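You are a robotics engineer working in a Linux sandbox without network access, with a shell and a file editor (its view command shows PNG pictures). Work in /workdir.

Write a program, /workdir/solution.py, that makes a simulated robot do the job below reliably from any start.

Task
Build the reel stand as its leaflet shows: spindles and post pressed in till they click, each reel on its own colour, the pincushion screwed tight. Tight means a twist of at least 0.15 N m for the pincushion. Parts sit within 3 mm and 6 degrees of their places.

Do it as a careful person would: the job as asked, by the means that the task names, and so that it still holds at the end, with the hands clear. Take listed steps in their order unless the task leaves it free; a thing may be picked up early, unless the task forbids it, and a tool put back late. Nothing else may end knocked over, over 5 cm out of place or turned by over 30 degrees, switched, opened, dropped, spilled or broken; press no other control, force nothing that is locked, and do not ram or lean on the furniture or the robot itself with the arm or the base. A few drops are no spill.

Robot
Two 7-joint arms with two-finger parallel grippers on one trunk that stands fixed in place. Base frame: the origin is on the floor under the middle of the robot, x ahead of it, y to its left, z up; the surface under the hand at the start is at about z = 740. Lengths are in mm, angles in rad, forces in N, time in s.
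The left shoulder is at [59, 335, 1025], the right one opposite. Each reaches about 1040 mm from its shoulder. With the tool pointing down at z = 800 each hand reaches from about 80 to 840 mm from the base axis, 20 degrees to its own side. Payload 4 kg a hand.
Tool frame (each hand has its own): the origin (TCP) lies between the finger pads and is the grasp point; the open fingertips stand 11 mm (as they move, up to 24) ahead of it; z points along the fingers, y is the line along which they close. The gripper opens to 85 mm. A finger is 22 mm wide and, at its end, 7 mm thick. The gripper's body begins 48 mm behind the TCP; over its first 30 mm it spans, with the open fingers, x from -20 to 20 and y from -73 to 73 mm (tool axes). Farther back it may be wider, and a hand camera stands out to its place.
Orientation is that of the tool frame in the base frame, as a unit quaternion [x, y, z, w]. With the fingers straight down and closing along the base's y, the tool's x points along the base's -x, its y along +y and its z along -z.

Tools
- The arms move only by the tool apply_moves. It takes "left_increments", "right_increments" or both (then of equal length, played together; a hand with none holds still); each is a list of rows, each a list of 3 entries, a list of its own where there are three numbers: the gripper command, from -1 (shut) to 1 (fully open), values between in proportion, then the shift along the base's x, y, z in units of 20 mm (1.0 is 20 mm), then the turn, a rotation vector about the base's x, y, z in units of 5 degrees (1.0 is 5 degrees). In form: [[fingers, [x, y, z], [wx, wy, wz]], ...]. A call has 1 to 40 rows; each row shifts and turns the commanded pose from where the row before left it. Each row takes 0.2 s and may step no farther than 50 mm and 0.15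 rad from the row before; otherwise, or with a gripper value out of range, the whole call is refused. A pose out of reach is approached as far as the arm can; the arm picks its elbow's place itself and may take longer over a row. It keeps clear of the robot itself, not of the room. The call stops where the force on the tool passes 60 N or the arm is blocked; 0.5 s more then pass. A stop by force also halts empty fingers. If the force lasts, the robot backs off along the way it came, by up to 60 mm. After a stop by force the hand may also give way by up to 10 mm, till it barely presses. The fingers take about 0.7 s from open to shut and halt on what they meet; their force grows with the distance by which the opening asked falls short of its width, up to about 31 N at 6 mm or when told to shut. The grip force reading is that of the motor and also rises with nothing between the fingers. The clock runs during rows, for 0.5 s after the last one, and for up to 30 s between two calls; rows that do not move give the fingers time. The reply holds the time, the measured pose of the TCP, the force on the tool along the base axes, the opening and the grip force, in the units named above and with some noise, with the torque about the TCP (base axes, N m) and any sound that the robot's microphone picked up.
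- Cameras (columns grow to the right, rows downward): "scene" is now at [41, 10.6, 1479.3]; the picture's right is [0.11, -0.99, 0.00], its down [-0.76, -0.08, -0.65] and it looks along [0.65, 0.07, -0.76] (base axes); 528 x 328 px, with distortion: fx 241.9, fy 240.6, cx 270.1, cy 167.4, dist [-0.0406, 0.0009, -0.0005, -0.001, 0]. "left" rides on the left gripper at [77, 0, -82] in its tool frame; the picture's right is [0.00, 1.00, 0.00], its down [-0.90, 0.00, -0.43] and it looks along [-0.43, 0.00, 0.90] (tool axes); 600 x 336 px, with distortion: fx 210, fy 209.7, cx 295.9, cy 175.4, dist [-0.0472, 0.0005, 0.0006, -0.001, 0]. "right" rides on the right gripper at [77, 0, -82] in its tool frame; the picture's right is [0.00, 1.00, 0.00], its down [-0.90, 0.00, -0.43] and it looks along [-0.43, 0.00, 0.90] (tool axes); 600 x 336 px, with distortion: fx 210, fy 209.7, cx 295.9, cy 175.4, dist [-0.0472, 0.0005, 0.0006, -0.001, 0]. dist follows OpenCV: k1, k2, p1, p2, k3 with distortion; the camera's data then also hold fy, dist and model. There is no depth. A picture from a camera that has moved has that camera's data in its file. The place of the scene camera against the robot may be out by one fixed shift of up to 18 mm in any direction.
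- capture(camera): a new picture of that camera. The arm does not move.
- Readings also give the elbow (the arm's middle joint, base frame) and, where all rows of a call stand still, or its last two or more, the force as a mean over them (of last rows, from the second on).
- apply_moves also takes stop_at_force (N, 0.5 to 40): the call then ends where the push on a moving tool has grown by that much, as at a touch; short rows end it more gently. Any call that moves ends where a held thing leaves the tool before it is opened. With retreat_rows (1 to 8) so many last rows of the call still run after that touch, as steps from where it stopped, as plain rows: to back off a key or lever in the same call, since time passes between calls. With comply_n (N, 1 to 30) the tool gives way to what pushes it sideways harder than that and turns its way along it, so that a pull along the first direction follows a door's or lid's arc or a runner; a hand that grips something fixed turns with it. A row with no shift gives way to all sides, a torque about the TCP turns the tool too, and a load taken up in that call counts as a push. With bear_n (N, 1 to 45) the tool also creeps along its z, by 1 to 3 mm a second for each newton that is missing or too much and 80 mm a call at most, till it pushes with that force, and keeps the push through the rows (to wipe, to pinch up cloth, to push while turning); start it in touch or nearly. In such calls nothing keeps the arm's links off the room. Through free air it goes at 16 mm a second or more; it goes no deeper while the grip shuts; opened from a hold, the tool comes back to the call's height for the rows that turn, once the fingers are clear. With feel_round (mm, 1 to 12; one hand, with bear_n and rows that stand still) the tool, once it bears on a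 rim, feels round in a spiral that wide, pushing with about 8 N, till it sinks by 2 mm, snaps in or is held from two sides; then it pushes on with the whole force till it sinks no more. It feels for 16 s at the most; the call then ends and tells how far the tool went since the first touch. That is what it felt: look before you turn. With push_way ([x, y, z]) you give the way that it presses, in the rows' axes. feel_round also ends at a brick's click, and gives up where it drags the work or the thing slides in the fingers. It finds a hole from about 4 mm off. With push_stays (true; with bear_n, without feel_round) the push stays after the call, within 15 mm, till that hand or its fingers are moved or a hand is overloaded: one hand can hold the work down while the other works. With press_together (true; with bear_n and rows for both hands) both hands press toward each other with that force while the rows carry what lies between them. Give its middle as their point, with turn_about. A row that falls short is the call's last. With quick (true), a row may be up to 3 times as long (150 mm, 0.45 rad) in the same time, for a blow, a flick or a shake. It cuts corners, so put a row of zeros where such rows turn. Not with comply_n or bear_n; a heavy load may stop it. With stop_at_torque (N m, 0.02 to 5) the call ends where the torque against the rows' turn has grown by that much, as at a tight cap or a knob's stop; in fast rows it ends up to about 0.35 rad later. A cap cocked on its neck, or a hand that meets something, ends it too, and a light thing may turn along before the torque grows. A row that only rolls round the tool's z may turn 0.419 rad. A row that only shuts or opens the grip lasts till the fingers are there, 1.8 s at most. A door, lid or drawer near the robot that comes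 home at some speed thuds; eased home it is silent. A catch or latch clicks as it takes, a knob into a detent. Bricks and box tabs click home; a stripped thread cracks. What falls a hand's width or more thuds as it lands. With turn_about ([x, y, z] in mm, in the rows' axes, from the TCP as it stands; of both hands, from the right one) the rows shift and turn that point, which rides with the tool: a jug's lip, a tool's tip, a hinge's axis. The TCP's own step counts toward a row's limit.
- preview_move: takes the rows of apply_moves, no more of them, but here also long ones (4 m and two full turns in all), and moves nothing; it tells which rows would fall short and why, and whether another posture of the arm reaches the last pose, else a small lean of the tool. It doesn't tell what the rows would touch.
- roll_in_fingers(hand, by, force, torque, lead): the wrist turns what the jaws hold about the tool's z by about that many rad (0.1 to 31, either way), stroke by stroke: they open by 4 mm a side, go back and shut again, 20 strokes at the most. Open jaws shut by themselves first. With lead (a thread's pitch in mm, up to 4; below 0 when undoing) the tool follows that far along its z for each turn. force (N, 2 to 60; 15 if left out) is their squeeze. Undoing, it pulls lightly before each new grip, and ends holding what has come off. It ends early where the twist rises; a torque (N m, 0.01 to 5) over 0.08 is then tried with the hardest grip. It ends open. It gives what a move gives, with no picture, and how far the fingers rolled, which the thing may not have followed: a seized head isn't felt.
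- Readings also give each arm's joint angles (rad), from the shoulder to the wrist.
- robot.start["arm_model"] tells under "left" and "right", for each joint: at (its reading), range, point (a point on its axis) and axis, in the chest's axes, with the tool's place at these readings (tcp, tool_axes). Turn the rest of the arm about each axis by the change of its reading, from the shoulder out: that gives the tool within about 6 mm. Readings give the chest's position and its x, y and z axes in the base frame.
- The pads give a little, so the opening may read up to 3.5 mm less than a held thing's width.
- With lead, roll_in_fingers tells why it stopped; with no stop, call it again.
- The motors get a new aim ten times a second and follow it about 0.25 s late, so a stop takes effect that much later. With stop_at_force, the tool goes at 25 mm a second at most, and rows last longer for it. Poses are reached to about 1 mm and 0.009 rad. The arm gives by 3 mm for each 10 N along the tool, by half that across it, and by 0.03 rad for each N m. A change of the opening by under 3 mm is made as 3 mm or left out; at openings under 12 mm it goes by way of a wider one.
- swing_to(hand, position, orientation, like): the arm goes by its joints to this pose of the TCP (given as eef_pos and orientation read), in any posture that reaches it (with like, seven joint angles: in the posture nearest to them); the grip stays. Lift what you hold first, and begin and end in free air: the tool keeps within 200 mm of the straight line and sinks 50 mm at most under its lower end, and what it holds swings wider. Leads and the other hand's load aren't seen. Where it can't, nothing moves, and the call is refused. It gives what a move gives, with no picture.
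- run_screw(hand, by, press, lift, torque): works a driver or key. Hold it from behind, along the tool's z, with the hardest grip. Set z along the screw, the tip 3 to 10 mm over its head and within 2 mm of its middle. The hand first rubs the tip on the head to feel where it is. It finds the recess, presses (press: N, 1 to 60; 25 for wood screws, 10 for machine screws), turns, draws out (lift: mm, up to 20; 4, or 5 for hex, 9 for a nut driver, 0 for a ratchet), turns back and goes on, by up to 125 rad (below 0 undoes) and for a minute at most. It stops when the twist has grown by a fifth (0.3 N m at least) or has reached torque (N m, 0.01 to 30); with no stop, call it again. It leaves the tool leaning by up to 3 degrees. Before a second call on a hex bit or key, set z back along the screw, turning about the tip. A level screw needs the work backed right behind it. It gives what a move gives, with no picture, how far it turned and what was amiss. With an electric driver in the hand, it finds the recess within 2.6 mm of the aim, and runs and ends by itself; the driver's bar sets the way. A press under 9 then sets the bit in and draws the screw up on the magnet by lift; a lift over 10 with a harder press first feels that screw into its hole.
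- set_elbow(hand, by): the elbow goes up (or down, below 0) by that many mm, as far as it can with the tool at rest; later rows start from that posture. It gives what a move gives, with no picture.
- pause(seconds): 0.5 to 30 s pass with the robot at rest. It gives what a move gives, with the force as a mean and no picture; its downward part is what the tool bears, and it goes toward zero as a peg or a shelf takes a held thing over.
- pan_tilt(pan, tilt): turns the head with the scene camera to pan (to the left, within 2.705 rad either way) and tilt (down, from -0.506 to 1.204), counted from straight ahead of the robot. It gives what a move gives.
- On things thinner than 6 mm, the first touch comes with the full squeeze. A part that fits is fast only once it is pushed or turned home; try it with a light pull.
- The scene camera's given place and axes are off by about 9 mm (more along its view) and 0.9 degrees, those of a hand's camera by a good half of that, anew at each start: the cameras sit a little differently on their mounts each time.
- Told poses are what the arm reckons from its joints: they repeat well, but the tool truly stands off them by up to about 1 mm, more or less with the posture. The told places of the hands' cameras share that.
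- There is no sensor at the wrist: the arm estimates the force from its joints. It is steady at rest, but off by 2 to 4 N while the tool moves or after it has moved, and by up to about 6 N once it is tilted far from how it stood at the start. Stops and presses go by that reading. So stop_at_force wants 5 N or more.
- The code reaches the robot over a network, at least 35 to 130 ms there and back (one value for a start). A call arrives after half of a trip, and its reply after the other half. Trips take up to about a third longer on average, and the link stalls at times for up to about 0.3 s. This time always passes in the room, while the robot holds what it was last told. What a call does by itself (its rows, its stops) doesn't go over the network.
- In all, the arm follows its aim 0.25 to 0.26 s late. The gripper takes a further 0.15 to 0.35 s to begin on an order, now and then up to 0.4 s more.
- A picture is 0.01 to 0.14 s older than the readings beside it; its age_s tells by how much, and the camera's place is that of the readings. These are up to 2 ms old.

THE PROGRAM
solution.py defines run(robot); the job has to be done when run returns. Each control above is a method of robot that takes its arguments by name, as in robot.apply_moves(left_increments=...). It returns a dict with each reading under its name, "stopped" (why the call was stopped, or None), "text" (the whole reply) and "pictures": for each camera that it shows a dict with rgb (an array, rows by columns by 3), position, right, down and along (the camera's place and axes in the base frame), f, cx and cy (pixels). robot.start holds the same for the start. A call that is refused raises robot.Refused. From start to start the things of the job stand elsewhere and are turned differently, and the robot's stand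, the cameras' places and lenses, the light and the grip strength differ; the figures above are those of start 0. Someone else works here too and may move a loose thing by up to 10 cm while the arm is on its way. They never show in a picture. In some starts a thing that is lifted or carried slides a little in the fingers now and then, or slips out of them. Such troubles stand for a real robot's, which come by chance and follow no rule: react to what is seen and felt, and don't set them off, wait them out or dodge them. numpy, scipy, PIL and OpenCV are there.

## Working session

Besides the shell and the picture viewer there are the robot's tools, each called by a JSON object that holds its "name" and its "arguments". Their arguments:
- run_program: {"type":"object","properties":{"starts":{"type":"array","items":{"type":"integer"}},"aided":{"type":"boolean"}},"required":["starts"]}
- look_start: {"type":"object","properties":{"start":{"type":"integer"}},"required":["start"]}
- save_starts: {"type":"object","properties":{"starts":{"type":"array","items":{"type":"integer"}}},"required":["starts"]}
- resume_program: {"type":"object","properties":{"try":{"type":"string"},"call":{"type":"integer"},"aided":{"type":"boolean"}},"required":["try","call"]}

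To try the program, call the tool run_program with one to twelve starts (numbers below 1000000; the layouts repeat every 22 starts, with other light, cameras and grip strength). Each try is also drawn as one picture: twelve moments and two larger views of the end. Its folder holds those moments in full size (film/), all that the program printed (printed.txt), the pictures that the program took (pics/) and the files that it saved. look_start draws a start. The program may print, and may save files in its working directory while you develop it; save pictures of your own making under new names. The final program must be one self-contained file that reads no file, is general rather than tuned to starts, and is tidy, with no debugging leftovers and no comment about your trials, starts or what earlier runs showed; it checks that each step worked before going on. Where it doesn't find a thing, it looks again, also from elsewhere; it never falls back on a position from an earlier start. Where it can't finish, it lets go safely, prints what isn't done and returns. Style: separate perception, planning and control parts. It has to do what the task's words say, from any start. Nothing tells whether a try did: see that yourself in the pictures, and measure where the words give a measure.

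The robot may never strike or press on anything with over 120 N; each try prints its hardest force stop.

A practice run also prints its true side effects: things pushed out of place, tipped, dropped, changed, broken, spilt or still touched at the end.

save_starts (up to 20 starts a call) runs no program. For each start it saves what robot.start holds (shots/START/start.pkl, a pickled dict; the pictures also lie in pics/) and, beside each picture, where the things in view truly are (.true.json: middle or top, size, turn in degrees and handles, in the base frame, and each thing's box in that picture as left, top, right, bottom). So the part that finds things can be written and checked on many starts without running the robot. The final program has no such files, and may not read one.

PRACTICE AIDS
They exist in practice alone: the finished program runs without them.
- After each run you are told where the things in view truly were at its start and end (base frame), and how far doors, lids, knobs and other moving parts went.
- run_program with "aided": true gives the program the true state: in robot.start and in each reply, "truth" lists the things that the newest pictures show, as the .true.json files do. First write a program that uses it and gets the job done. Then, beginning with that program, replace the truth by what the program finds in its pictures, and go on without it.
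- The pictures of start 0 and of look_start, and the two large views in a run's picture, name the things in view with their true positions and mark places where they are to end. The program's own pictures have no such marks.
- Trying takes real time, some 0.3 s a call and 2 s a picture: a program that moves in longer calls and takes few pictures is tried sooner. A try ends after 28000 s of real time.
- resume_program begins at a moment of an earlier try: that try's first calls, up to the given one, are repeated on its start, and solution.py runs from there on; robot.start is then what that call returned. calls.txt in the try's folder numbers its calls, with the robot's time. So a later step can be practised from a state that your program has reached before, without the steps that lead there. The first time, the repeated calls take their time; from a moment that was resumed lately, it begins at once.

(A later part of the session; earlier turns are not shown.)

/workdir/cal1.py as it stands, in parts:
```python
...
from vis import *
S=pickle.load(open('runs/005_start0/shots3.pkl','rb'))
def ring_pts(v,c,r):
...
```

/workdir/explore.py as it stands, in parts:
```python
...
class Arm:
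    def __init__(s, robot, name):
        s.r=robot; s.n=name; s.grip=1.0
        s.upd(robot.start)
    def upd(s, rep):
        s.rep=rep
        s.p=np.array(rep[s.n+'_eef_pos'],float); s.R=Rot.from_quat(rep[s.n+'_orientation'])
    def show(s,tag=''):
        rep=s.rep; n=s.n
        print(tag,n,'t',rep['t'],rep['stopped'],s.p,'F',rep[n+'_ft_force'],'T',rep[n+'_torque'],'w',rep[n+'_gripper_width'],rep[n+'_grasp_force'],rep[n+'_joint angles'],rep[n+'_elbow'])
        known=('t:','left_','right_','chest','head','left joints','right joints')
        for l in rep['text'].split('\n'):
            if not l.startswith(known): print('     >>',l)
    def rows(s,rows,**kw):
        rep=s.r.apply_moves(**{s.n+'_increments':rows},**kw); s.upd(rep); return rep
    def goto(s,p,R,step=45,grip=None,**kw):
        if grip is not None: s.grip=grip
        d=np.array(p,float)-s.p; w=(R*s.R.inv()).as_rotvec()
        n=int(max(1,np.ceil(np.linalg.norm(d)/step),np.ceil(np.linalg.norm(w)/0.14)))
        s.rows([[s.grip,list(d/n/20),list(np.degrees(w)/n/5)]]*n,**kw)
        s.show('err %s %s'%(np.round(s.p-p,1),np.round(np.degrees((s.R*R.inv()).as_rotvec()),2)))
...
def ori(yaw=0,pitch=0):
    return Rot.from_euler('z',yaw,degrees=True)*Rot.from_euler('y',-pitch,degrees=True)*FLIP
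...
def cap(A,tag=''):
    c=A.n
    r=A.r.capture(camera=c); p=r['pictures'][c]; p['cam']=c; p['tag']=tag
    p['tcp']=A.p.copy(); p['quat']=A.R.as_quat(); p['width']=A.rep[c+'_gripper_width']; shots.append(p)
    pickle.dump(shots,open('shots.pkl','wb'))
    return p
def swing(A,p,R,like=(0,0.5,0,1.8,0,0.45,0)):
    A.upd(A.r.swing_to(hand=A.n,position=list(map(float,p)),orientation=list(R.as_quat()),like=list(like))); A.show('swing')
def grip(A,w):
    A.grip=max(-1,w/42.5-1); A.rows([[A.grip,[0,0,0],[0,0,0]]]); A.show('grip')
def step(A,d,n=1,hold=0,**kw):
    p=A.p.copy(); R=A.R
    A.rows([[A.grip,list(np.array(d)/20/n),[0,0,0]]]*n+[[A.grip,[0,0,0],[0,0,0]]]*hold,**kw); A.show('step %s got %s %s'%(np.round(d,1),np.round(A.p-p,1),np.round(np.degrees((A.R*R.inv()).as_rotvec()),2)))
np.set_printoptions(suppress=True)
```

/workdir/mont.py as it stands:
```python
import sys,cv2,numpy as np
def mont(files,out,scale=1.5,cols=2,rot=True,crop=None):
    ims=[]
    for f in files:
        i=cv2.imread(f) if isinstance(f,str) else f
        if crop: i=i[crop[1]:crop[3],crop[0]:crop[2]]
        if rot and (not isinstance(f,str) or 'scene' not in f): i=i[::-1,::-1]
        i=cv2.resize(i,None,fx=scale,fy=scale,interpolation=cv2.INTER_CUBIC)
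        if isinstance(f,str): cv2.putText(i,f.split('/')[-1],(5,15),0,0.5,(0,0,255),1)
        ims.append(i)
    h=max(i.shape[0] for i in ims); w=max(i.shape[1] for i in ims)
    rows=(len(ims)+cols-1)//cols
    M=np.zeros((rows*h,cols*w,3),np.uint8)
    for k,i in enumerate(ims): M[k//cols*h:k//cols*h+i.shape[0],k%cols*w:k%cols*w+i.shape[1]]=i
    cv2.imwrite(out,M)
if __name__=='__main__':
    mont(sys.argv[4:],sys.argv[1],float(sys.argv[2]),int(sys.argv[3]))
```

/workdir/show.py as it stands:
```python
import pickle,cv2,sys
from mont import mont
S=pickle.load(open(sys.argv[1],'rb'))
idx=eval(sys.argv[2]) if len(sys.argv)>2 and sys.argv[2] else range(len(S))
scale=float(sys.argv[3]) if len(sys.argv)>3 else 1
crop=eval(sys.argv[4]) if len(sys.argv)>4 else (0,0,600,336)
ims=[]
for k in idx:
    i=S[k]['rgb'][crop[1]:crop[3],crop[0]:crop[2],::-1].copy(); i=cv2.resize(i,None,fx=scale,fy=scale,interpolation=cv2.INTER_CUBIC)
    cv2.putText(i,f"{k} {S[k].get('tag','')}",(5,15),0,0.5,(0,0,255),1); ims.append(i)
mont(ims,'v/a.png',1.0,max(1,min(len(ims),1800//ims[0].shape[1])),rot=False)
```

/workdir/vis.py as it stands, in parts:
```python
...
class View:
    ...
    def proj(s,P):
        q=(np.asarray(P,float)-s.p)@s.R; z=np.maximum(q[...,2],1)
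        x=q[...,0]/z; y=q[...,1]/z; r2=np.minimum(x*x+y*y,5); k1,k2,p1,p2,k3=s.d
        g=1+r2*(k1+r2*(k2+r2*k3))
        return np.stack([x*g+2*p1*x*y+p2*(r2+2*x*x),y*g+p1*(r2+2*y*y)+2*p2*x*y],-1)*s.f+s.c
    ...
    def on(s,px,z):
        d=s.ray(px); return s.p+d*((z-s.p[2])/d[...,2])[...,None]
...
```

View /workdir/v/a.png

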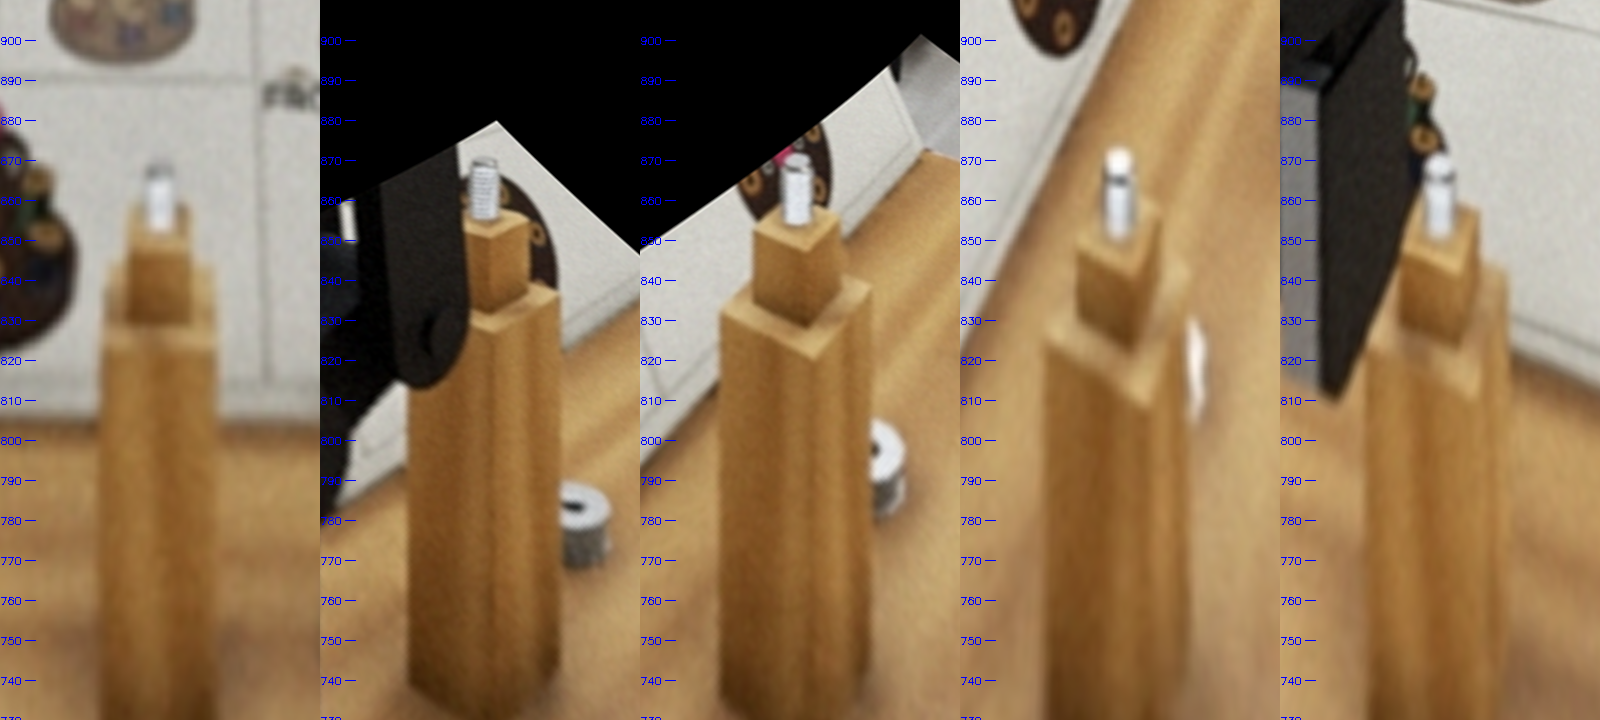

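View /workdir/v/b.png

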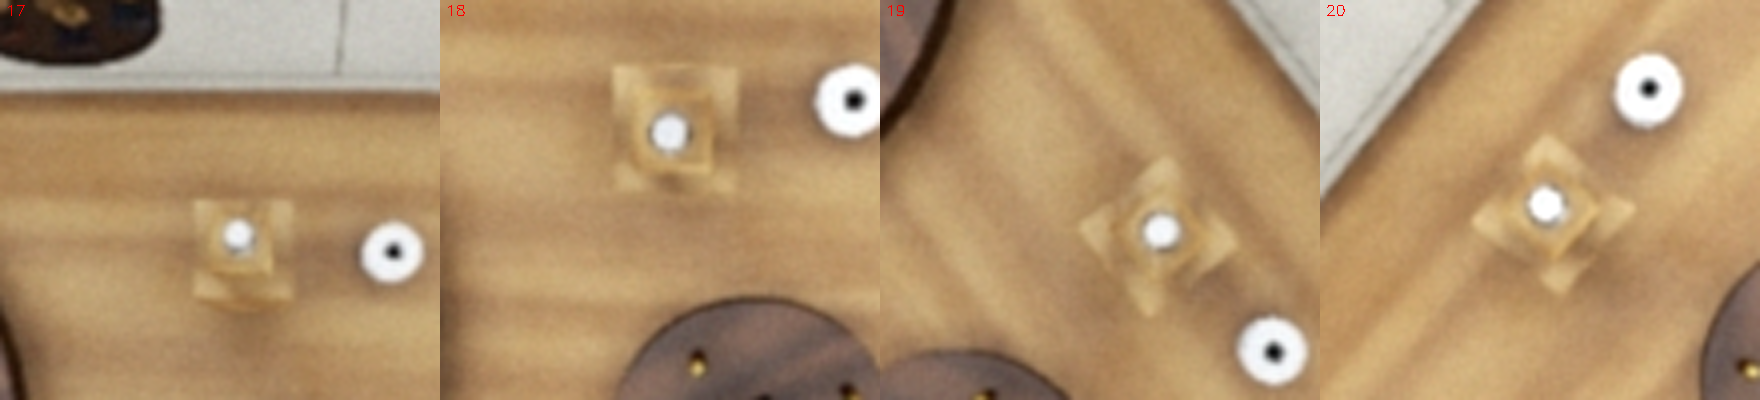

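```bash
cd /workdir; cat > m2.py <<'EOF'
import pickle,cv2
from vis import *
from mont import mont
S=pickle.load(open('runs/005_start0/shots3.pkl','rb')); cal=np.load('cal0_right.npy'); call=np.load('cal0_left.npy')
V=[View(s,cal if s['cam']=='right' else call) for s in S]
S2=pickle.load(open('runs/003_start0/shots1.pkl','rb')); V2=[View(s,cal) for s in S2]
def top(v,c,half):
    res=half/180
    im=v.top(c,half,res).clip(0,255).astype(np.uint8)[:,:,::-1].copy()
    st=5 if half<35 else 10
    for g in range(-half//st*st,half,st):
        k=int((g+half)/res); cv2.line(im,(k,0),(k,8),(255,0,0)); cv2.line(im,(0,k),(8,k),(255,0,0)); cv2.putText(im,str(g),(k-6,18),0,0.3,(255,0,0),1)
    return im
def side(v,c,half=30,z0=730,z1=790):
    res=half/180
    d=np.array(c)-v.p[:2]; d/=np.linalg.norm(d); r=np.array([d[1],-d[0]])
    g=np.arange(-half,half,res); z=np.arange(z1,z0,-res)
    P=np.stack(np.broadcast_arrays(c[0]+r[0]*g[None],c[1]+r[1]*g[None],z[:,None]),-1)
    px=v.proj(P).astype(np.float32); im=cv2.remap(v.rgb,px[...,0],px[...,1],cv2.INTER_CUBIC).clip(0,255).astype(np.uint8)[:,:,::-1].copy()
    for zz in range(z0,z1,5): cv2.putText(im,str(zz),(0,int((z1-zz)/res)+4),0,0.35,(255,0,0),1); cv2.line(im,(25,int((z1-zz)/res)),(35,int((z1-zz)/res)),(255,0,0))
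    return im
if __name__=='__main__':
    pc=V[23].on(np.array([308,156.]),770)[:2]; print(pc, V[24].on(np.array([304,64.]),770))
    mont([top(V[22],[666,-214,748],60),top(V[22],[666,-214,760],25),side(V2[7],[666,-214],60,700,820),top(V[24],[673,-348,751],20),top(V[23],[*pc,768],30),
      side(V2[0],pc,35,725,795),side(V2[6],pc,35,725,795),side(V[15],pc,35,725,795),top(V[8],[714,2,777],20),top(V[7],[652,49,762],25),
      top(V[9],[625,213,786],25),side(V2[7],[786,221],35,725,795),top(V[9],[698,321,762],30),side(V2[6],[554,-372],20,730,770),side(V[13],[658,316],60,720,840)],'v/a.png',1,5,rot=False)
EOF
python3 m2.py
```

```text
[ 741.03865386 -343.43095241] [ 741.8042687  -343.53939479  770.        ]
```

View /workdir/v/a.png

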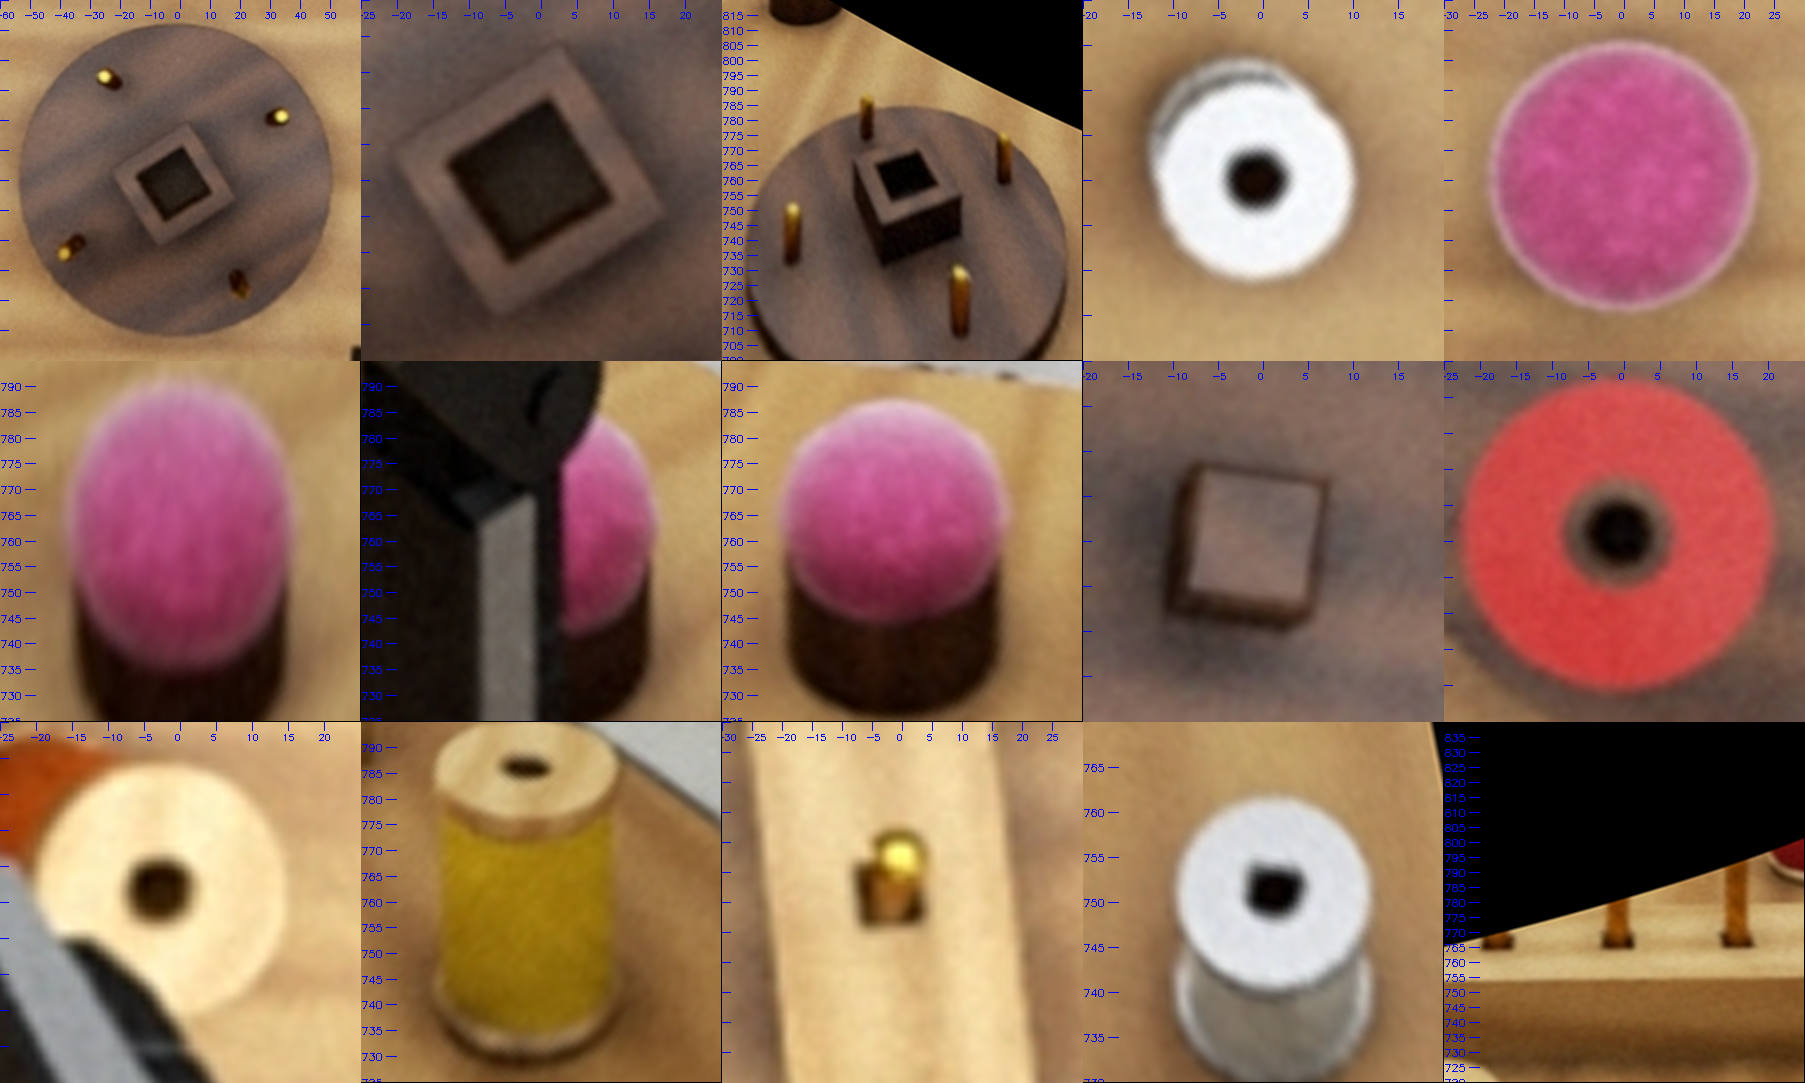

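```bash
cd /workdir; python3 - <<'EOF'
s=open('explore.py').read()
s=s.replace("""        s.upd(robot.start)
""","""        s.upd(robot.start); s.cp=s.p.copy(); s.cR=s.R
""")
s=s.replace("""        rep=s.r.apply_moves(**{s.n+'_increments':rows},**kw); s.upd(rep); return rep
""","""        rep=s.r.apply_moves(**{s.n+'_increments':rows},**kw); s.upd(rep); return rep
""")
s=s.replace("rep[n+'_joint angles'],rep[n+'_elbow'])","rep[n+'_joint angles'] if tag=='swing' else '')")
open('explore.py','w').write(s)
EOF
cat explore.py > solution.py; cat >> solution.py <<'EOF'
def run(robot):
    L=Arm(robot,'left'); R=Arm(robot,'right')
    swing(L,[560,300,1000],ori(0,25)); swing(R,[480,-400,1020],ori(0,25))
    O=ori(-20,30)
    L.goto([578,307,860],O,grip=-0.3)
    L.goto([578,307,812],O,step=15)
    grip(L,0)
    step(L,[0,0,50],3)
    a=np.radians(-97+60*4); h=np.array([714.3+78*np.cos(a),2.3+78*np.sin(a)])
    L.goto([*h,870],O)
    for off in [(1,0),(1.5,0),(2,0),(3,0),(-1.5,0),(-2,0),(0,1.5),(0,2),(0,-1.5),(0,-2),(0,-3)]:
        print('offset',off)
        L.goto([*(h+off),833],O)
        step(L,[0,0,-13],13,stop_at_force=6)
        step(L,[0,0,12],2)
    cap(L,'probed')
    L.goto([*(h+[3,1]),830],O)
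    step(L,[0,0,0],5,bear_n=10,feel_round=5,push_way=[0,0,-1])
    step(L,[0,0,0],1)
    step(L,[0,0,-40],20,stop_at_force=25)
    step(L,[0,0,0],1,hold=2)
    cap(L,'in')
    grip(L,30); step(L,[0,0,50],3); cap(L,'after')
    # reel
    L.goto([625,213,870],O,grip=0.4); cap(L,'reel pre')
    L.goto([625,213,772],O,step=15); cap(L,'reel at'); grip(L,0); cap(L,'reel closed')
    L.goto([625,213,880],O); cap(L,'reel up')
    L.goto([*h,870],O); cap(L,'reel over')
    for off in [(1,0),(2,0),(3,0),(4,0),(-2,0),(-3,0),(0,2),(0,3),(0,-2),(0,-3)]:
        print('offset',off)
        L.goto([*(h+off),860],O)
        step(L,[0,0,-15],15,stop_at_force=6)
        step(L,[0,0,16],2)
    L.goto([*h,860],O)
    step(L,[0,0,-72],24,stop_at_force=6); cap(L,'reel down')
    grip(L,50); step(L,[0,0,70],3); cap(L,'after')
EOF
```

```text
(no output)
```

{"name": "run_program", "arguments": {"starts": [0]}}

```text
start 0: the program ran to its end; ended at 175 s after 96 calls; force stops 0; side effects: none; picture: runs/007_start0/film.png
truly, at the start (base frame, mm): reel stand base middle [714.0, 2.0, 758.0], turned -97.0 degrees; red cotton reel middle [730.0, 418.0, 763.0], turned 61.0 degrees; orange cotton reel middle [625.0, 213.0, 763.0], turned -164.0 degrees; yellow cotton reel middle [786.0, 221.0, 763.0], turned 83.0 degrees; green cotton reel middle [592.0, 404.0, 763.0], turned 150.0 degrees; blue cotton reel middle [544.0, 16.0, 763.0], turned -12.0 degrees; purple cotton reel middle [546.0, 228.0, 763.0], turned 125.0 degrees; bobbin disc middle [666.0, -214.0, 752.0], turned 122.0 degrees; bobbin middle [673.0, -348.0, 746.0], turned -139.0 degrees; bobbin middle [546.0, -139.0, 746.0], turned 64.0 degrees; bobbin middle [784.0, -243.0, 746.0], turned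 -34.0 degrees; bobbin middle [554.0, -372.0, 746.0], turned -103.0 degrees; spindle middle [578.0, 307.0, 783.0], turned -83.0 degrees; spindle middle [618.0, 312.0, 783.0], turned -83.0 degrees; spindle middle [658.0, 316.0, 783.0], turned -83.0 degrees; spindle middle [698.0, 321.0, 783.0], turned -83.0 degrees
truly, at the end (base frame, mm): reel stand base middle [714.0, 2.0, 758.0], turned -97.0 degrees; red cotton reel middle [730.0, 418.0, 763.0], turned 61.0 degrees; orange cotton reel middle [649.0, 42.0, 789.0], turned -163.0 degrees; yellow cotton reel middle [786.0, 221.0, 763.0], turned 83.0 degrees; green cotton reel middle [592.0, 404.0, 763.0], turned 150.0 degrees; blue cotton reel middle [544.0, 16.0, 763.0], turned -12.0 degrees; purple cotton reel middle [546.0, 228.0, 763.0], turned 125.0 degrees; bobbin disc middle [666.0, -214.0, 752.0], turned 122.0 degrees; bobbin middle [673.0, -348.0, 746.0], turned -139.0 degrees; bobbin middle [546.0, -139.0, 746.0], turned 64.0 degrees; bobbin middle [784.0, -243.0, 746.0], turned -34.0 degrees; bobbin middle [554.0, -372.0, 746.0], turned -103.0 degrees; spindle middle [645.0, 62.0, 766.0], turned -110.0 degrees; spindle middle [618.0, 311.0, 783.0], turned -83.0 degrees; spindle middle [658.0, 316.0, 783.0], turned -83.0 degrees; spindle middle [697.0, 321.0, 783.0], turned -83.0 degrees
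0.09] w 35.7 31.1 
step [  0   0 -15] got [ -0.4  -0.4 -14.4] [0. 0. 0.] left t 149.5 None [652.6  50.3 845.4] F [1.0, -1.5, -0.1] T [0.3, 0.21, 0.18] w 35.7 30.9 
step [ 0  0 16] got [-0.2  0.4 16.1] [0. 0. 0.] left t 150.4 None [652.4  50.7 861.5] F [0.6, -0.7, -1.1] T [0.18, 0.01, -0.1] w 35.7 30.6 
offset (0, 3)
err [ 0.3  0.5 -0.9] [ 0.23 -0.17 -0.08] left t 151.2 None [652.3  52.7 859.1] F [0.9, -0.4, 0.0] T [0.14, 0.05, -0.04] w 35.7 31.0 
step [  0   0 -15] got [ -0.1  -0.5 -15.2] [ 0.08 -0.01  0.14] left t 154.8 None [652.2  52.2 843.9] F [1.3, -0.8, 0.2] T [0.22, 0.28, 0.17] w 35.7 30.2 
step [ 0  0 16] got [-0.5  0.3 16.9] [-0.08  0.01 -0.14] left t 155.8 None [651.7  52.5 860.8] F [0.3, -0.3, -1.3] T [0.16, 0.12, -0.12] w 35.7 31.1 
offset (0, -2)
err [ 0.8 -0.3 -0.1] [0.15 0.21 0.  ] left t 156.5 None [652.8  46.9 859.9] F [0.5, -0.7, -0.2] T [0.2, 0.32, 0.0] w 35.7 30.6 
step [  0   0 -15] got [ -0.3   0.  -14.9] [ 0.02  0.11 -0.01] left t 160.1 None [652.5  46.9 845. ] F [0.0, 0.0, -0.6] T [0.13, 0.19, 0.1] w 35.7 30.7 
step [ 0  0 16] got [ 0.1  0.1 16.3] [-0.02 -0.11  0.01] left t 161.2 None [652.6  47.  861.3] F [1.2, -0.3, -0.7] T [0.09, 0.34, -0.18] w 35.7 30.4 
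offset (0, -3)
err [-0.9  0.6 -0.7] [-0.21  0.27  0.02] left t 162.0 None [651.1  46.8 859.3] F [0.7, -0.2, -0.4] T [0.07, 0.35, -0.09] w 35.7 30.4 
step [  0   0 -15] got [  0.7  -0.4 -14.7] [-0.13 -0.09 -0.02] left t 165.6 None [651.8  46.4 844.6] F [1.0, -0.5, -0.4] T [0.22, 0.27, 0.08] w 35.7 31.2 
step [ 0  0 16] got [-0.2  0.2 15.9] [0. 0. 0.] left t 166.6 None [651.6  46.6 860.5] F [0.6, -0.2, -1.1] T [0.22, 0.19, -0.06] w 35.7 30.9 
err [-0.2 -0.7 -0.1] [ 0.23 -0.17 -0.08] left t 167.3 None [651.8  48.5 859.9] F [0.7, -0.8, 0.0] T [0.31, 0.17, 0.01] w 35.7 30.9 
step [  0   0 -72] got [  0.4   0.1 -58.1] [0. 0. 0.] left t 172.4 stopped in row 22 (left hand): the force on the tool changed by as much as was asked; the commanded pose now lies on the row's line, as far along as the tool got [652.2  48.6 801.8] F [-0.6, 0.3, 0.9] T [-0.03, -0.01, -0.04] w 35.7 30.9 
     >> stopped in row 22 (left hand): the force on the tool changed by as much as was asked; the commanded pose now lies on the row's line, as far along as the tool got
grip left t 173.8 None [652.2  48.7 801.8] F [-0.3, 0.5, 0.3] T [-0.03, -0.02, -0.03] w 50.0 0.0 
step [ 0  0 70] got [-0.2  0.  69.8] [-0.03  0.    0.11] left t 174.9 None [652.   48.7 871.6] F [1.3, -0.6, -1.3] T [0.15, 0.31, -0.05] w 50.0 0.1
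```

```bash
cd /workdir; R=$(ls -d runs/* | tail -1); cut -c1-190 $R/printed.txt | sed 's/ left t / /; s/T \[[^]]*\]//' ; python3 show.py $R/shots.pkl "" 1.2 "(150,60,450,336)"
```

```text
swing 9.6 None [ 559.7  299.9 1000.3] F [0.7, -0.6, -1.1]  w 85.0 0.1 [-0.099, 0.241, -0.215, 1.847, 0.152, 0.63, -0.202]
swing right t 16.6 None [ 480.2 -400.5 1020.3] F [-0.4, 0.6, 0.4]  w 85.0 0.1 [-0.384, 0.049, -0.148, 1.998, -0.145, 0.677, 0.332]
err [ 0.1 -0.2 -0.5] [ 0.27 -0.07 -0.19] 18.5 None [578.1 306.8 859.5] F [0.6, -1.0, -0.6]  w 30.1 0.2 
err [ 0.1 -0.3  0.3] [0.18 0.09 0.26] 19.9 None [578.1 306.7 812.3] F [0.8, -0.3, 0.3]  w 30.1 0.1 
grip 21.2 None [577.8 307.4 812.1] F [0.4, -0.1, 0.0]  w 8.0 31.0 
step [ 0  0 50] got [ 1.   0.1 50.6] [0. 0. 0.] 22.4 None [578.8 307.5 862.7] F [0.9, -0.1, -1.1]  w 8.0 30.2 
err [-0.7 -0.1 -1.1] [-0.36 -0.32 -0.24] 24.3 None [651.3  49.1 868.9] F [1.0, -1.0, 0.2]  w 8.0 30.9 
offset (1, 0)
err [ 0.6 -0.3  0.1] [0.2  0.2  0.25] 25.2 None [653.6  48.9 833.1] F [0.9, 0.4, -0.4]  w 8.0 30.3 
step [  0   0 -13] got [  0.    0.1 -12.3] [-0.01  0.14  0.12] 28.4 None [653.6  49.  820.8] F [0.6, -1.0, -0.5]  w 8.0 30.8 
step [ 0  0 12] got [-0.3  0.2 12.1] [0. 0. 0.] 29.4 None [653.3  49.2 832.9] F [0.4, 0.4, -0.5]  w 8.0 30.6 
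offset (1.5, 0)
err [0.1 0.2 0.1] [-0.23 -0.23 -0.21] 30.2 None [653.6  49.4 833.1] F [0.1, -1.0, -1.6]  w 8.0 30.9 
step [  0   0 -13] got [ -0.3   0.  -13.8] [ 0.03 -0.01 -0.11] 33.4 None [653.3  49.4 819.3] F [0.2, -0.2, 0.1]  w 8.0 30.7 
step [ 0  0 12] got [ 0.2 -0.2 12.5] [0. 0. 0.] 34.3 None [653.5  49.2 831.8] F [1.8, 0.5, -2.0]  w 8.0 30.3 
offset (2, 0)
err [ 0.3  0.1 -0.2] [ 0.27 -0.04  0.29] 35.1 None [654.3  49.3 832.8] F [0.8, -1.3, -0.6]  w 8.0 30.6 
step [  0   0 -13] got [ -0.1  -0.1 -13.7] [0. 0. 0.] 38.3 None [654.2  49.2 819.1] F [1.1, -1.7, -0.4]  w 7.7 30.5 
step [ 0  0 12] got [-0.4  0.1 12.3] [0. 0. 0.] 39.2 None [653.8  49.3 831.4] F [1.2, -0.9, -1.2]  w 7.7 30.9 
offset (3, 0)
err [-0.2 -0.4  0.1] [-0.26  0.28 -0.22] 40.0 None [654.8  48.8 833.1] F [0.6, -1.0, -2.4]  w 7.7 30.7 
step [  0   0 -13] got [  0.4   0.7 -13.1] [0. 0. 0.] 43.2 None [655.2  49.5 820. ] F [1.3, 0.5, 0.2]  w 7.7 31.1 
step [ 0  0 12] got [-0.2  0.3 12.8] [0. 0. 0.] 44.3 None [655.   49.8 832.8] F [0.7, -1.1, -1.7]  w 7.7 30.6 
offset (-1.5, 0)
err [ 0.7 -0.4 -0.1] [ 0.18 -0.28  0.03] 45.1 None [651.2  48.8 832.9] F [2.2, -2.0, 0.2]  w 7.7 30.8 
step [  0   0 -13] got [-0.1 -0.2 -4.4] [-0.03  0.    0.11] 47.9 stopped in row 11 (left hand): the force on the tool changed by as much as was asked; the commanded pose now lies on t
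     >> stopped in row 11 (left hand): the force on the tool changed by as much as was asked; the commanded pose now lies on the row's line, as far along as the tool got
step [ 0  0 12] got [-0.5 -0.1 12.4] [0. 0. 0.] 48.8 None [650.6  48.5 840.9] F [0.9, -1.0, -1.3]  w 7.7 30.7 
offset (-2, 0)
err [-0.   0.3 -1. ] [ 0.14  0.29 -0.38] 49.9 None [650.   49.5 832. ] F [0.8, -0.8, -1.1]  w 7.7 30.8 
step [  0   0 -13] got [ 0.7 -0.7 -3.6] [0. 0. 0.] 52.2 stopped in row 9 (left hand): the force on the tool changed by as much as was asked; the commanded pose now lies on the row's l
     >> stopped in row 9 (left hand): the force on the tool changed by as much as was asked; the commanded pose now lies on the row's line, as far along as the tool got
step [ 0  0 12] got [-0.2  0.8 12.7] [-0.05 -0.1   0.11] 53.2 None [650.5  49.6 841.1] F [0.8, -0.9, -1.5]  w 7.7 30.5 
offset (0, 1.5)
err [-1.1 -0.2 -1.3] [ 0.15 -0.27  0.14] 54.1 None [650.9  50.5 831.7] F [0.0, -0.9, -2.1]  w 7.7 30.9 
step [  0   0 -13] got [ 0.8 -0.3 -3.5] [0. 0. 0.] 56.3 stopped in row 8 (left hand): the force on the tool changed by as much as was asked; the commanded pose now lies on the row's l
     >> stopped in row 8 (left hand): the force on the tool changed by as much as was asked; the commanded pose now lies on the row's line, as far along as the tool got
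step [ 0  0 12] got [-0.4  0.7 12.5] [-0.36  0.06  0.02] 57.3 None [651.3  50.9 840.7] F [1.2, -0.9, -2.4]  w 7.7 30.5 
offset (0, 2)
err [-0.2 -0.7 -1. ] [0.25 0.3  0.14] 58.1 None [651.8  50.5 832. ] F [0.6, -1.1, -0.1]  w 7.7 30.4 
step [  0   0 -13] got [ 1.2  0.3 -4.1] [-0.33 -0.42  0.05] 61.1 stopped in row 12 (left hand): the force on the tool changed by as much as was asked; the commanded pose now lies on t
     >> stopped in row 12 (left hand): the force on the tool changed by as much as was asked; the commanded pose now lies on the row's line, as far along as the tool got
step [ 0  0 12] got [-0.7  0.  12.5] [0. 0. 0.] 62.1 None [652.3  50.8 840.4] F [0.8, -0.8, -1.9]  w 7.7 31.0 
offset (0, -1.5)
err [-0.3  0.5 -0.9] [ 0.06 -0.03 -0.25] 62.9 None [651.7  48.2 832.1] F [-0.2, -1.4, -1.3]  w 7.7 31.0 
step [  0   0 -13] got [ 1.  -0.3 -4.3] [0. 0. 0.] 65.3 stopped in row 9 (left hand): the force on the tool changed by as much as was asked; the commanded pose now lies on the row's l
     >> stopped in row 9 (left hand): the force on the tool changed by as much as was asked; the commanded pose now lies on the row's line, as far along as the tool got
step [ 0  0 12] got [-0.3  0.1 12.3] [0. 0. 0.] 66.3 None [652.4  48.  840.1] F [0.5, -0.3, -1.1]  w 7.7 30.9 
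offset (0, -2)
err [-0.8 -0.2 -0.9] [0.07 0.11 0.23] 67.1 None [651.2  47.  832.1] F [0.0, -1.1, -1.7]  w 7.7 31.4 
step [  0   0 -13] got [ 0.8 -0.4 -4.4] [-0.08  0.01 -0.14] 69.8 stopped in row 11 (left hand): the force on the tool changed by as much as was asked; the commanded pose now lies on t
     >> stopped in row 11 (left hand): the force on the tool changed by as much as was asked; the commanded pose now lies on the row's line, as far along as the tool got
step [ 0  0 12] got [-0.5  0.  12.5] [-0.13 -0.12 -0.04] 70.9 None [651.5  46.6 840.2] F [1.0, -0.6, -2.3]  w 7.7 30.4 
offset (0, -3)
err [-0.5  0.3 -0.9] [-0.01  0.12  0.09] 71.7 None [651.5  46.5 832.1] F [1.7, -0.9, -0.3]  w 7.7 31.0 
step [  0   0 -13] got [ 0.9 -0.5 -4.6] [0. 0. 0.] 74.4 stopped in row 11 (left hand): the force on the tool changed by as much as was asked; the commanded pose now lies on the row's 
     >> stopped in row 11 (left hand): the force on the tool changed by as much as was asked; the commanded pose now lies on the row's line, as far along as the tool got
step [ 0  0 12] got [-0.5  0.4 12. ] [-0.13 -0.12 -0.04] 75.3 None [651.9  46.4 839.5] F [1.0, -1.2, -0.7]  w 7.7 30.8 
err [-0.3  0.2 -0.4] [0.48 0.15 0.09] 76.3 None [654.7  50.4 829.6] F [1.1, -1.5, -0.3]  w 7.7 31.0 
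step [0 0 0] got [-1.2  3.5 -9.3] [-0.37  0.32  0.25] 93.7 None [653.5  53.9 820.3] F [-2.8, -3.9, 8.2]  w 7.7 31.0 
     >> the left tool went since the first touch: [-3.1, 4.5, -6.6]
step [0 0 0] got [ 0.2  0.  -0.1] [-0.03  0.01  0.11] 94.5 None [653.7  53.9 820.2] F [-2.9, -3.9, 8.5]  w 7.7 30.6 
step [  0   0 -40] got [  1.5   4.  -31. ] [ 0.6  -0.58  0.06] 99.0 None [655.2  57.9 789.2] F [-6.7, 4.7, 22.0]  w 7.7 30.2 
step [0 0 0] got [0. 0. 0.] [0. 0. 0.] 100.2 None [655.2  57.9 789.2] F [-6.8, 4.8, 22.0]  w 7.7 30.6 
grip 102.0 None [655.4  57.6 789.1] F [0.3, -0.3, 0.9]  w 30.1 0.1 
step [ 0  0 50] got [-0.8  0.7 34.3] [-0.16  0.39 -0.05] 103.2 None [654.6  58.3 823.4] F [0.8, -0.6, -0.1]  w 30.1 0.2 
err [ 0.2 -1.  -0.1] [ 0.08 -0.03  0.1 ] 105.4 None [625.2 212.  869.9] F [1.6, -0.9, -0.1]  w 59.8 0.0 
err [ 0.3 -0.6  0.4] [-0.27 -0.09  0.02] 107.4 None [625.3 212.4 772.4] F [1.5, -2.0, -0.1]  w 59.8 0.1 
grip 110.1 None [624.6 214.  772.7] F [-0.4, -1.2, -0.4]  w 35.7 31.2 
err [ 0.  -0.1  0.9] [0.13 0.1  0.01] 111.5 None [625.  212.9 880.9] F [1.8, -1.4, 0.2]  w 35.7 30.6 
err [ 0.9  0.5 -1.3] [0.21 0.08 0.15] 113.0 None [652.9  49.7 868.7] F [-0.1, 0.1, -1.0]  w 35.7 29.9 
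offset (1, 0)
err [-0.5 -0.8  0.8] [ 0.02  0.12 -0.02] 113.9 None [652.5  48.4 860.8] F [0.8, -0.5, 0.1]  w 35.7 30.9 
step [  0   0 -15] got [  0.1  -0.1 -15.2] [0. 0. 0.] 117.5 None [652.6  48.3 845.6] F [0.1, -0.6, 0.5]  w 35.7 30.8 
step [ 0  0 16] got [ 0.1  0.  16.6] [-0.02 -0.14 -0.01] 118.4 None [652.7  48.3 862.2] F [0.9, -0.8, -1.0]  w 35.7 31.0 
offset (2, 0)
err [-0.7  0.5 -0.6] [ 0.02  0.09 -0.04] 119.2 None [653.3  49.7 859.4] F [0.8, -0.7, -1.5]  w 35.7 31.0 
step [  0   0 -15] got [  0.1  -0.4 -15.6] [0. 0. 0.] 122.8 None [653.4  49.3 843.8] F [0.6, -1.4, 1.0]  w 35.7 30.1 
step [ 0  0 16] got [ 0.2  0.2 16.6] [0. 0. 0.] 123.7 None [653.6  49.5 860.4] F [0.0, -1.0, -1.4]  w 35.7 30.8 
offset (3, 0)
err [-0.3  0.1 -0.5] [-0.31 -0.33  0.01] 124.5 None [654.7  49.3 859.5] F [1.0, -0.7, -0.2]  w 35.7 30.9 
step [  0   0 -15] got [  0.6   0.1 -14.7] [0.02 0.14 0.01] 128.1 None [655.3  49.4 844.8] F [0.1, -0.4, -0.2]  w 35.7 31.0 
step [ 0  0 16] got [-0.5 -0.2 16. ] [0. 0. 0.] 129.0 None [654.8  49.2 860.8] F [0.6, -0.9, -1.9]  w 35.7 30.3 
offset (4, 0)
err [0.4 0.4 0. ] [ 0.09 -0.15 -0.  ] 129.9 None [656.4  49.6 860. ] F [0.4, -0.7, -0.1]  w 35.7 31.0 
step [  0   0 -15] got [  0.2  -0.8 -15.3] [0.24 0.07 0.05] 133.5 None [656.6  48.8 844.7] F [0.1, -1.6, -0.3]  w 35.7 31.0 
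step [ 0  0 16] got [-0.1  0.3 16.8] [-0.02 -0.11  0.  ] 134.5 None [656.5  49.1 861.5] F [0.4, -1.6, -1.4]  w 35.7 30.6 
offset (-2, 0)
err [0.1 0.5 0.4] [-0.31  0.29 -0.  ] 135.3 None [650.1  49.7 860.4] F [0.8, -1.1, -0.2]  w 35.7 31.0 
step [  0   0 -15] got [ -0.2  -0.1 -16.1] [0. 0. 0.] 138.8 None [649.9  49.6 844.3] F [0.0, -1.0, -0.1]  w 35.7 30.2 
step [ 0  0 16] got [-0.1 -0.2 16.4] [0. 0. 0.] 139.8 None [649.8  49.4 860.7] F [2.1, -0.1, -1.6]  w 35.7 30.4 
offset (-3, 0)
err [-0.4 -0.3  0.6] [ 0.31 -0.19  0.06] 140.6 None [648.6  48.9 860.6] F [0.8, -0.1, -0.4]  w 35.7 30.9 
step [  0   0 -15] got [  0.6  -0.4 -15.6] [0. 0. 0.] 144.2 None [649.2  48.5 845. ] F [1.2, -1.3, 0.1]  w 35.7 30.6 
step [ 0  0 16] got [-0.6  0.8 15.9] [-0.09  0.13 -0.03] 145.1 None [648.6  49.3 860.9] F [0.3, -0.1, -0.8]  w 35.7 30.9 
offset (0, 2)
err [ 1.  -0.5 -0.2] [-0.29 -0.19  0.03] 145.9 None [653.   50.7 859.8] F [-0.4, -0.4, -0.3]  w 35.7 31.1 
step [  0   0 -15] got [ -0.4  -0.4 -14.4] [0. 0. 0.] 149.5 None [652.6  50.3 845.4] F [1.0, -1.5, -0.1]  w 35.7 30.9 
step [ 0  0 16] got [-0.2  0.4 16.1] [0. 0. 0.] 150.4 None [652.4  50.7 861.5] F [0.6, -0.7, -1.1]  w 35.7 30.6 
offset (0, 3)
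err [ 0.3  0.5 -0.9] [ 0.23 -0.17 -0.08] 151.2 None [652.3  52.7 859.1] F [0.9, -0.4, 0.0]  w 35.7 31.0 
step [  0   0 -15] got [ -0.1  -0.5 -15.2] [ 0.08 -0.01  0.14] 154.8 None [652.2  52.2 843.9] F [1.3, -0.8, 0.2]  w 35.7 30.2 
step [ 0  0 16] got [-0.5  0.3 16.9] [-0.08  0.01 -0.14] 155.8 None [651.7  52.5 860.8] F [0.3, -0.3, -1.3]  w 35.7 31.1 
offset (0, -2)
err [ 0.8 -0.3 -0.1] [0.15 0.21 0.  ] 156.5 None [652.8  46.9 859.9] F [0.5, -0.7, -0.2]  w 35.7 30.6 
step [  0   0 -15] got [ -0.3   0.  -14.9] [ 0.02  0.11 -0.01] 160.1 None [652.5  46.9 845. ] F [0.0, 0.0, -0.6]  w 35.7 30.7 
step [ 0  0 16] got [ 0.1  0.1 16.3] [-0.02 -0.11  0.01] 161.2 None [652.6  47.  861.3] F [1.2, -0.3, -0.7]  w 35.7 30.4 
offset (0, -3)
err [-0.9  0.6 -0.7] [-0.21  0.27  0.02] 162.0 None [651.1  46.8 859.3] F [0.7, -0.2, -0.4]  w 35.7 30.4 
step [  0   0 -15] got [  0.7  -0.4 -14.7] [-0.13 -0.09 -0.02] 165.6 None [651.8  46.4 844.6] F [1.0, -0.5, -0.4]  w 35.7 31.2 
step [ 0  0 16] got [-0.2  0.2 15.9] [0. 0. 0.] 166.6 None [651.6  46.6 860.5] F [0.6, -0.2, -1.1]  w 35.7 30.9 
err [-0.2 -0.7 -0.1] [ 0.23 -0.17 -0.08] 167.3 None [651.8  48.5 859.9] F [0.7, -0.8, 0.0]  w 35.7 30.9 
step [  0   0 -72] got [  0.4   0.1 -58.1] [0. 0. 0.] 172.4 stopped in row 22 (left hand): the force on the tool changed by as much as was asked; the commanded pose now lies on the ro
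     >> stopped in row 22 (left hand): the force on the tool changed by as much as was asked; the commanded pose now lies on the row's line, as far along as the tool got
grip 173.8 None [652.2  48.7 801.8] F [-0.3, 0.5, 0.3]  w 50.0 0.0 
step [ 0  0 70] got [-0.2  0.  69.8] [-0.03  0.    0.11] 174.9 None [652.   48.7 871.6] F [1.3, -0.6, -1.3]  w 50.0 0.1 
```

View /workdir/v/a.png

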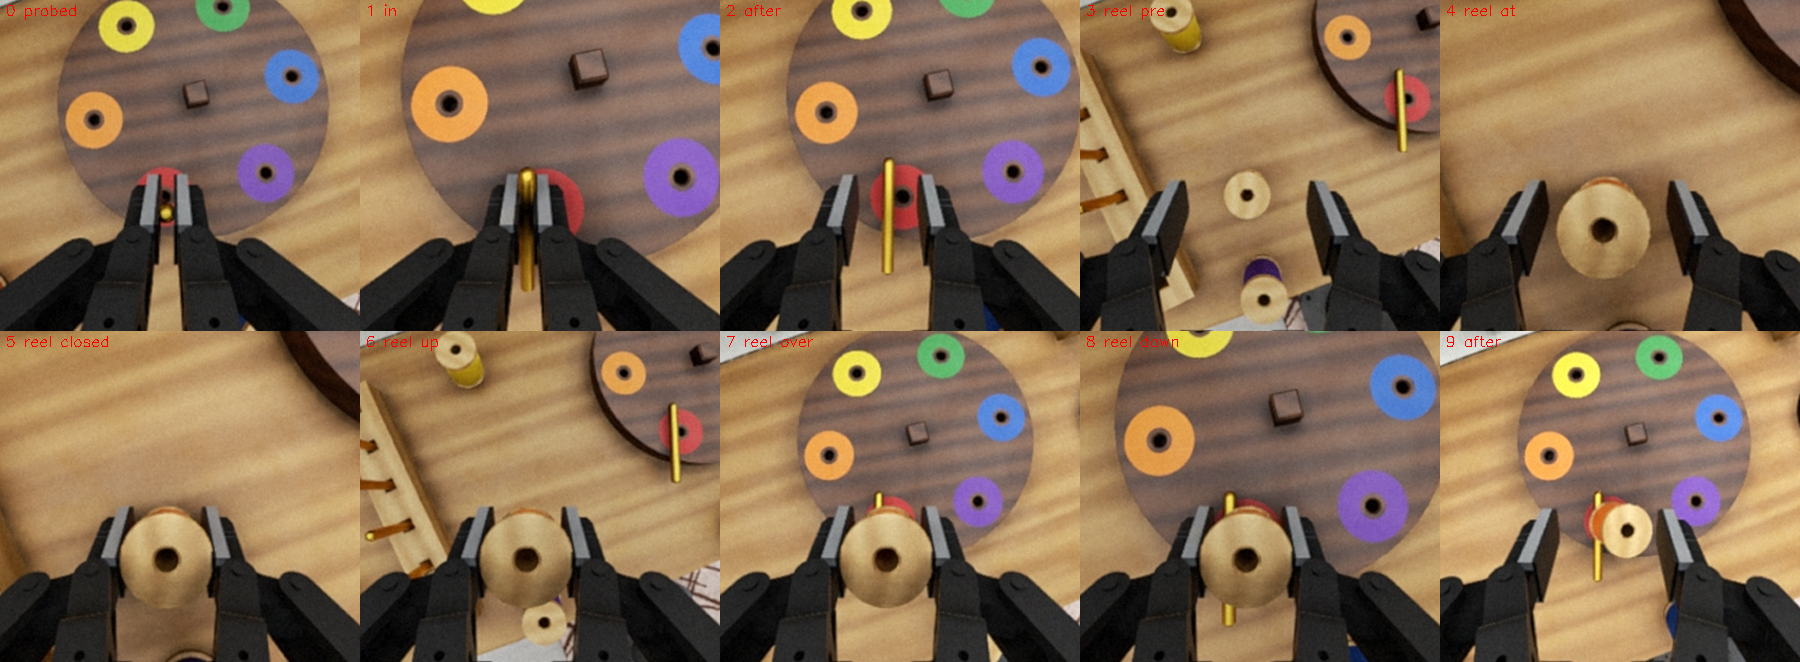

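```bash
cd /workdir; python3 - <<'EOF'
s=open('explore.py').read()
i=s.index("    def show("); j=s.index("    def rows(")
s=s[:i]+'''    def show(s,tag=''):
        rep=s.rep; n=s.n
        known=('t:','left_','right_','chest','head','left joints','right joints')
        extra=' | '.join(l[:110] for l in rep['text'].split('\\n') if not l.startswith(known)).replace('the force on the tool changed by as much as was asked; the commanded pose now lies on','F')
        if tag.startswith(('err','swing')) and not extra: return
        print(tag,s.p,'F',rep[n+'_ft_force'],'Tz',rep[n+'_torque'][2],'w',rep[n+'_gripper_width'],extra)
'''+s[j:]
s=s.replace("A.show('step %s got %s %s'%(np.round(d,1),np.round(A.p-p,1),np.round(np.degrees((A.R*R.inv()).as_rotvec()),2)))","A.show('step %s'%(np.round(d,1)) if d[2]<=0 else 'err')")
open('explore.py','w').write(s)
EOF
cat explore.py > solution.py; cat >> solution.py <<'EOF'
def run(robot):
    L=Arm(robot,'left'); R=Arm(robot,'right')
    swing(L,[500,400,1000],ori(0,25)); swing(R,[560,-300,1020],ori(0,25))
    O=ori(-1,20); P=np.array([775.8,-187.1,0]); B=np.array([713.2,3.6,0]); Z=lambda z:np.array([0,0,z])
    R.goto(P+Z(900),O,grip=0.2); cap(R,'post pre')
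    R.goto(P+Z(824),O,step=15); cap(R,'post at'); grip(R,0); cap(R,'post closed')
    R.goto(P+Z(900),O); O=ori(-7.2,20)
    R.goto(B+Z(900),O); R.goto(B+Z(866),O); cap(R,'post near')
    step(R,[0,0,-30],15,stop_at_force=8)
    step(R,[0,0,-40],20,stop_at_force=30); step(R,[0,0,0],1,hold=2); cap(R,'post in')
    grip(R,50); R.goto(B+Z(950),O); cap(R,'post done')
    D=np.array([666,-213,0]); O=ori(32,20)
    R.goto(D+Z(950),O); R.goto(D+Z(830),O,grip=-0.1); cap(R,'disc pre')
    R.goto(D+Z(785),O); step(R,[0,0,-20],20,stop_at_force=6); step(R,[0,0,2]); cap(R,'disc at'); grip(R,0); cap(R,'disc closed'); zd=R.p[2]-740
    R.goto(D+Z(950),O); O=ori(-7.2,20); R.goto(B+Z(950),O); R.goto(B+Z(893+zd),O); cap(R,'disc over')
    R.goto(B+Z(878+zd),O); cap(R,'disc near')
    step(R,[0,0,-30],15,stop_at_force=8); print('disc bottom',R.p[2]-zd); cap(R,'disc in')
    grip(R,38); R.goto(B+Z(960),O); cap(R,'disc done')
    D=np.array([673,-347.5,0]); O=ori(0,15)
    R.goto(D+Z(950),O); R.goto(D+Z(810),O,grip=-0.1); cap(R,'bob pre')
    R.goto(D+Z(775),O); step(R,[0,0,-20],20,stop_at_force=6); step(R,[0,0,2.5]); grip(R,0); cap(R,'bob closed'); zd=R.p[2]-740
    a=np.radians(-7.2+180); Q=B+38*np.array([np.cos(a),np.sin(a),0])
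    R.goto(D+Z(950),O); R.goto(Q+Z(950),O); R.goto(Q+Z(885+zd),O); cap(R,'bob over')
    step(R,[0,0,-30],15,stop_at_force=6); print('bob bottom',R.p[2]-zd); cap(R,'bob in')
    grip(R,30); R.goto(Q+Z(960),O); cap(R,'bob done')
    D=np.array([741.4,-343.5,0]); O=ori(0,12)
    R.goto(D+Z(950),O); R.goto(D+Z(830),O,grip=0.5); cap(R,'pc pre')
    R.goto(D+Z(769),O,step=15); grip(R,0); cap(R,'pc closed'); zd=R.p[2]-740
    R.goto(D+Z(950),O); O=ori(27,12); R.goto(B+Z(950),O); R.goto(B+Z(894+zd),O); cap(R,'pc over')
    step(R,[0,0,-25],25,stop_at_force=6); print('pc bottom',R.p[2]-zd); cap(R,'pc on')
EOF
```

```text
(no output)
```

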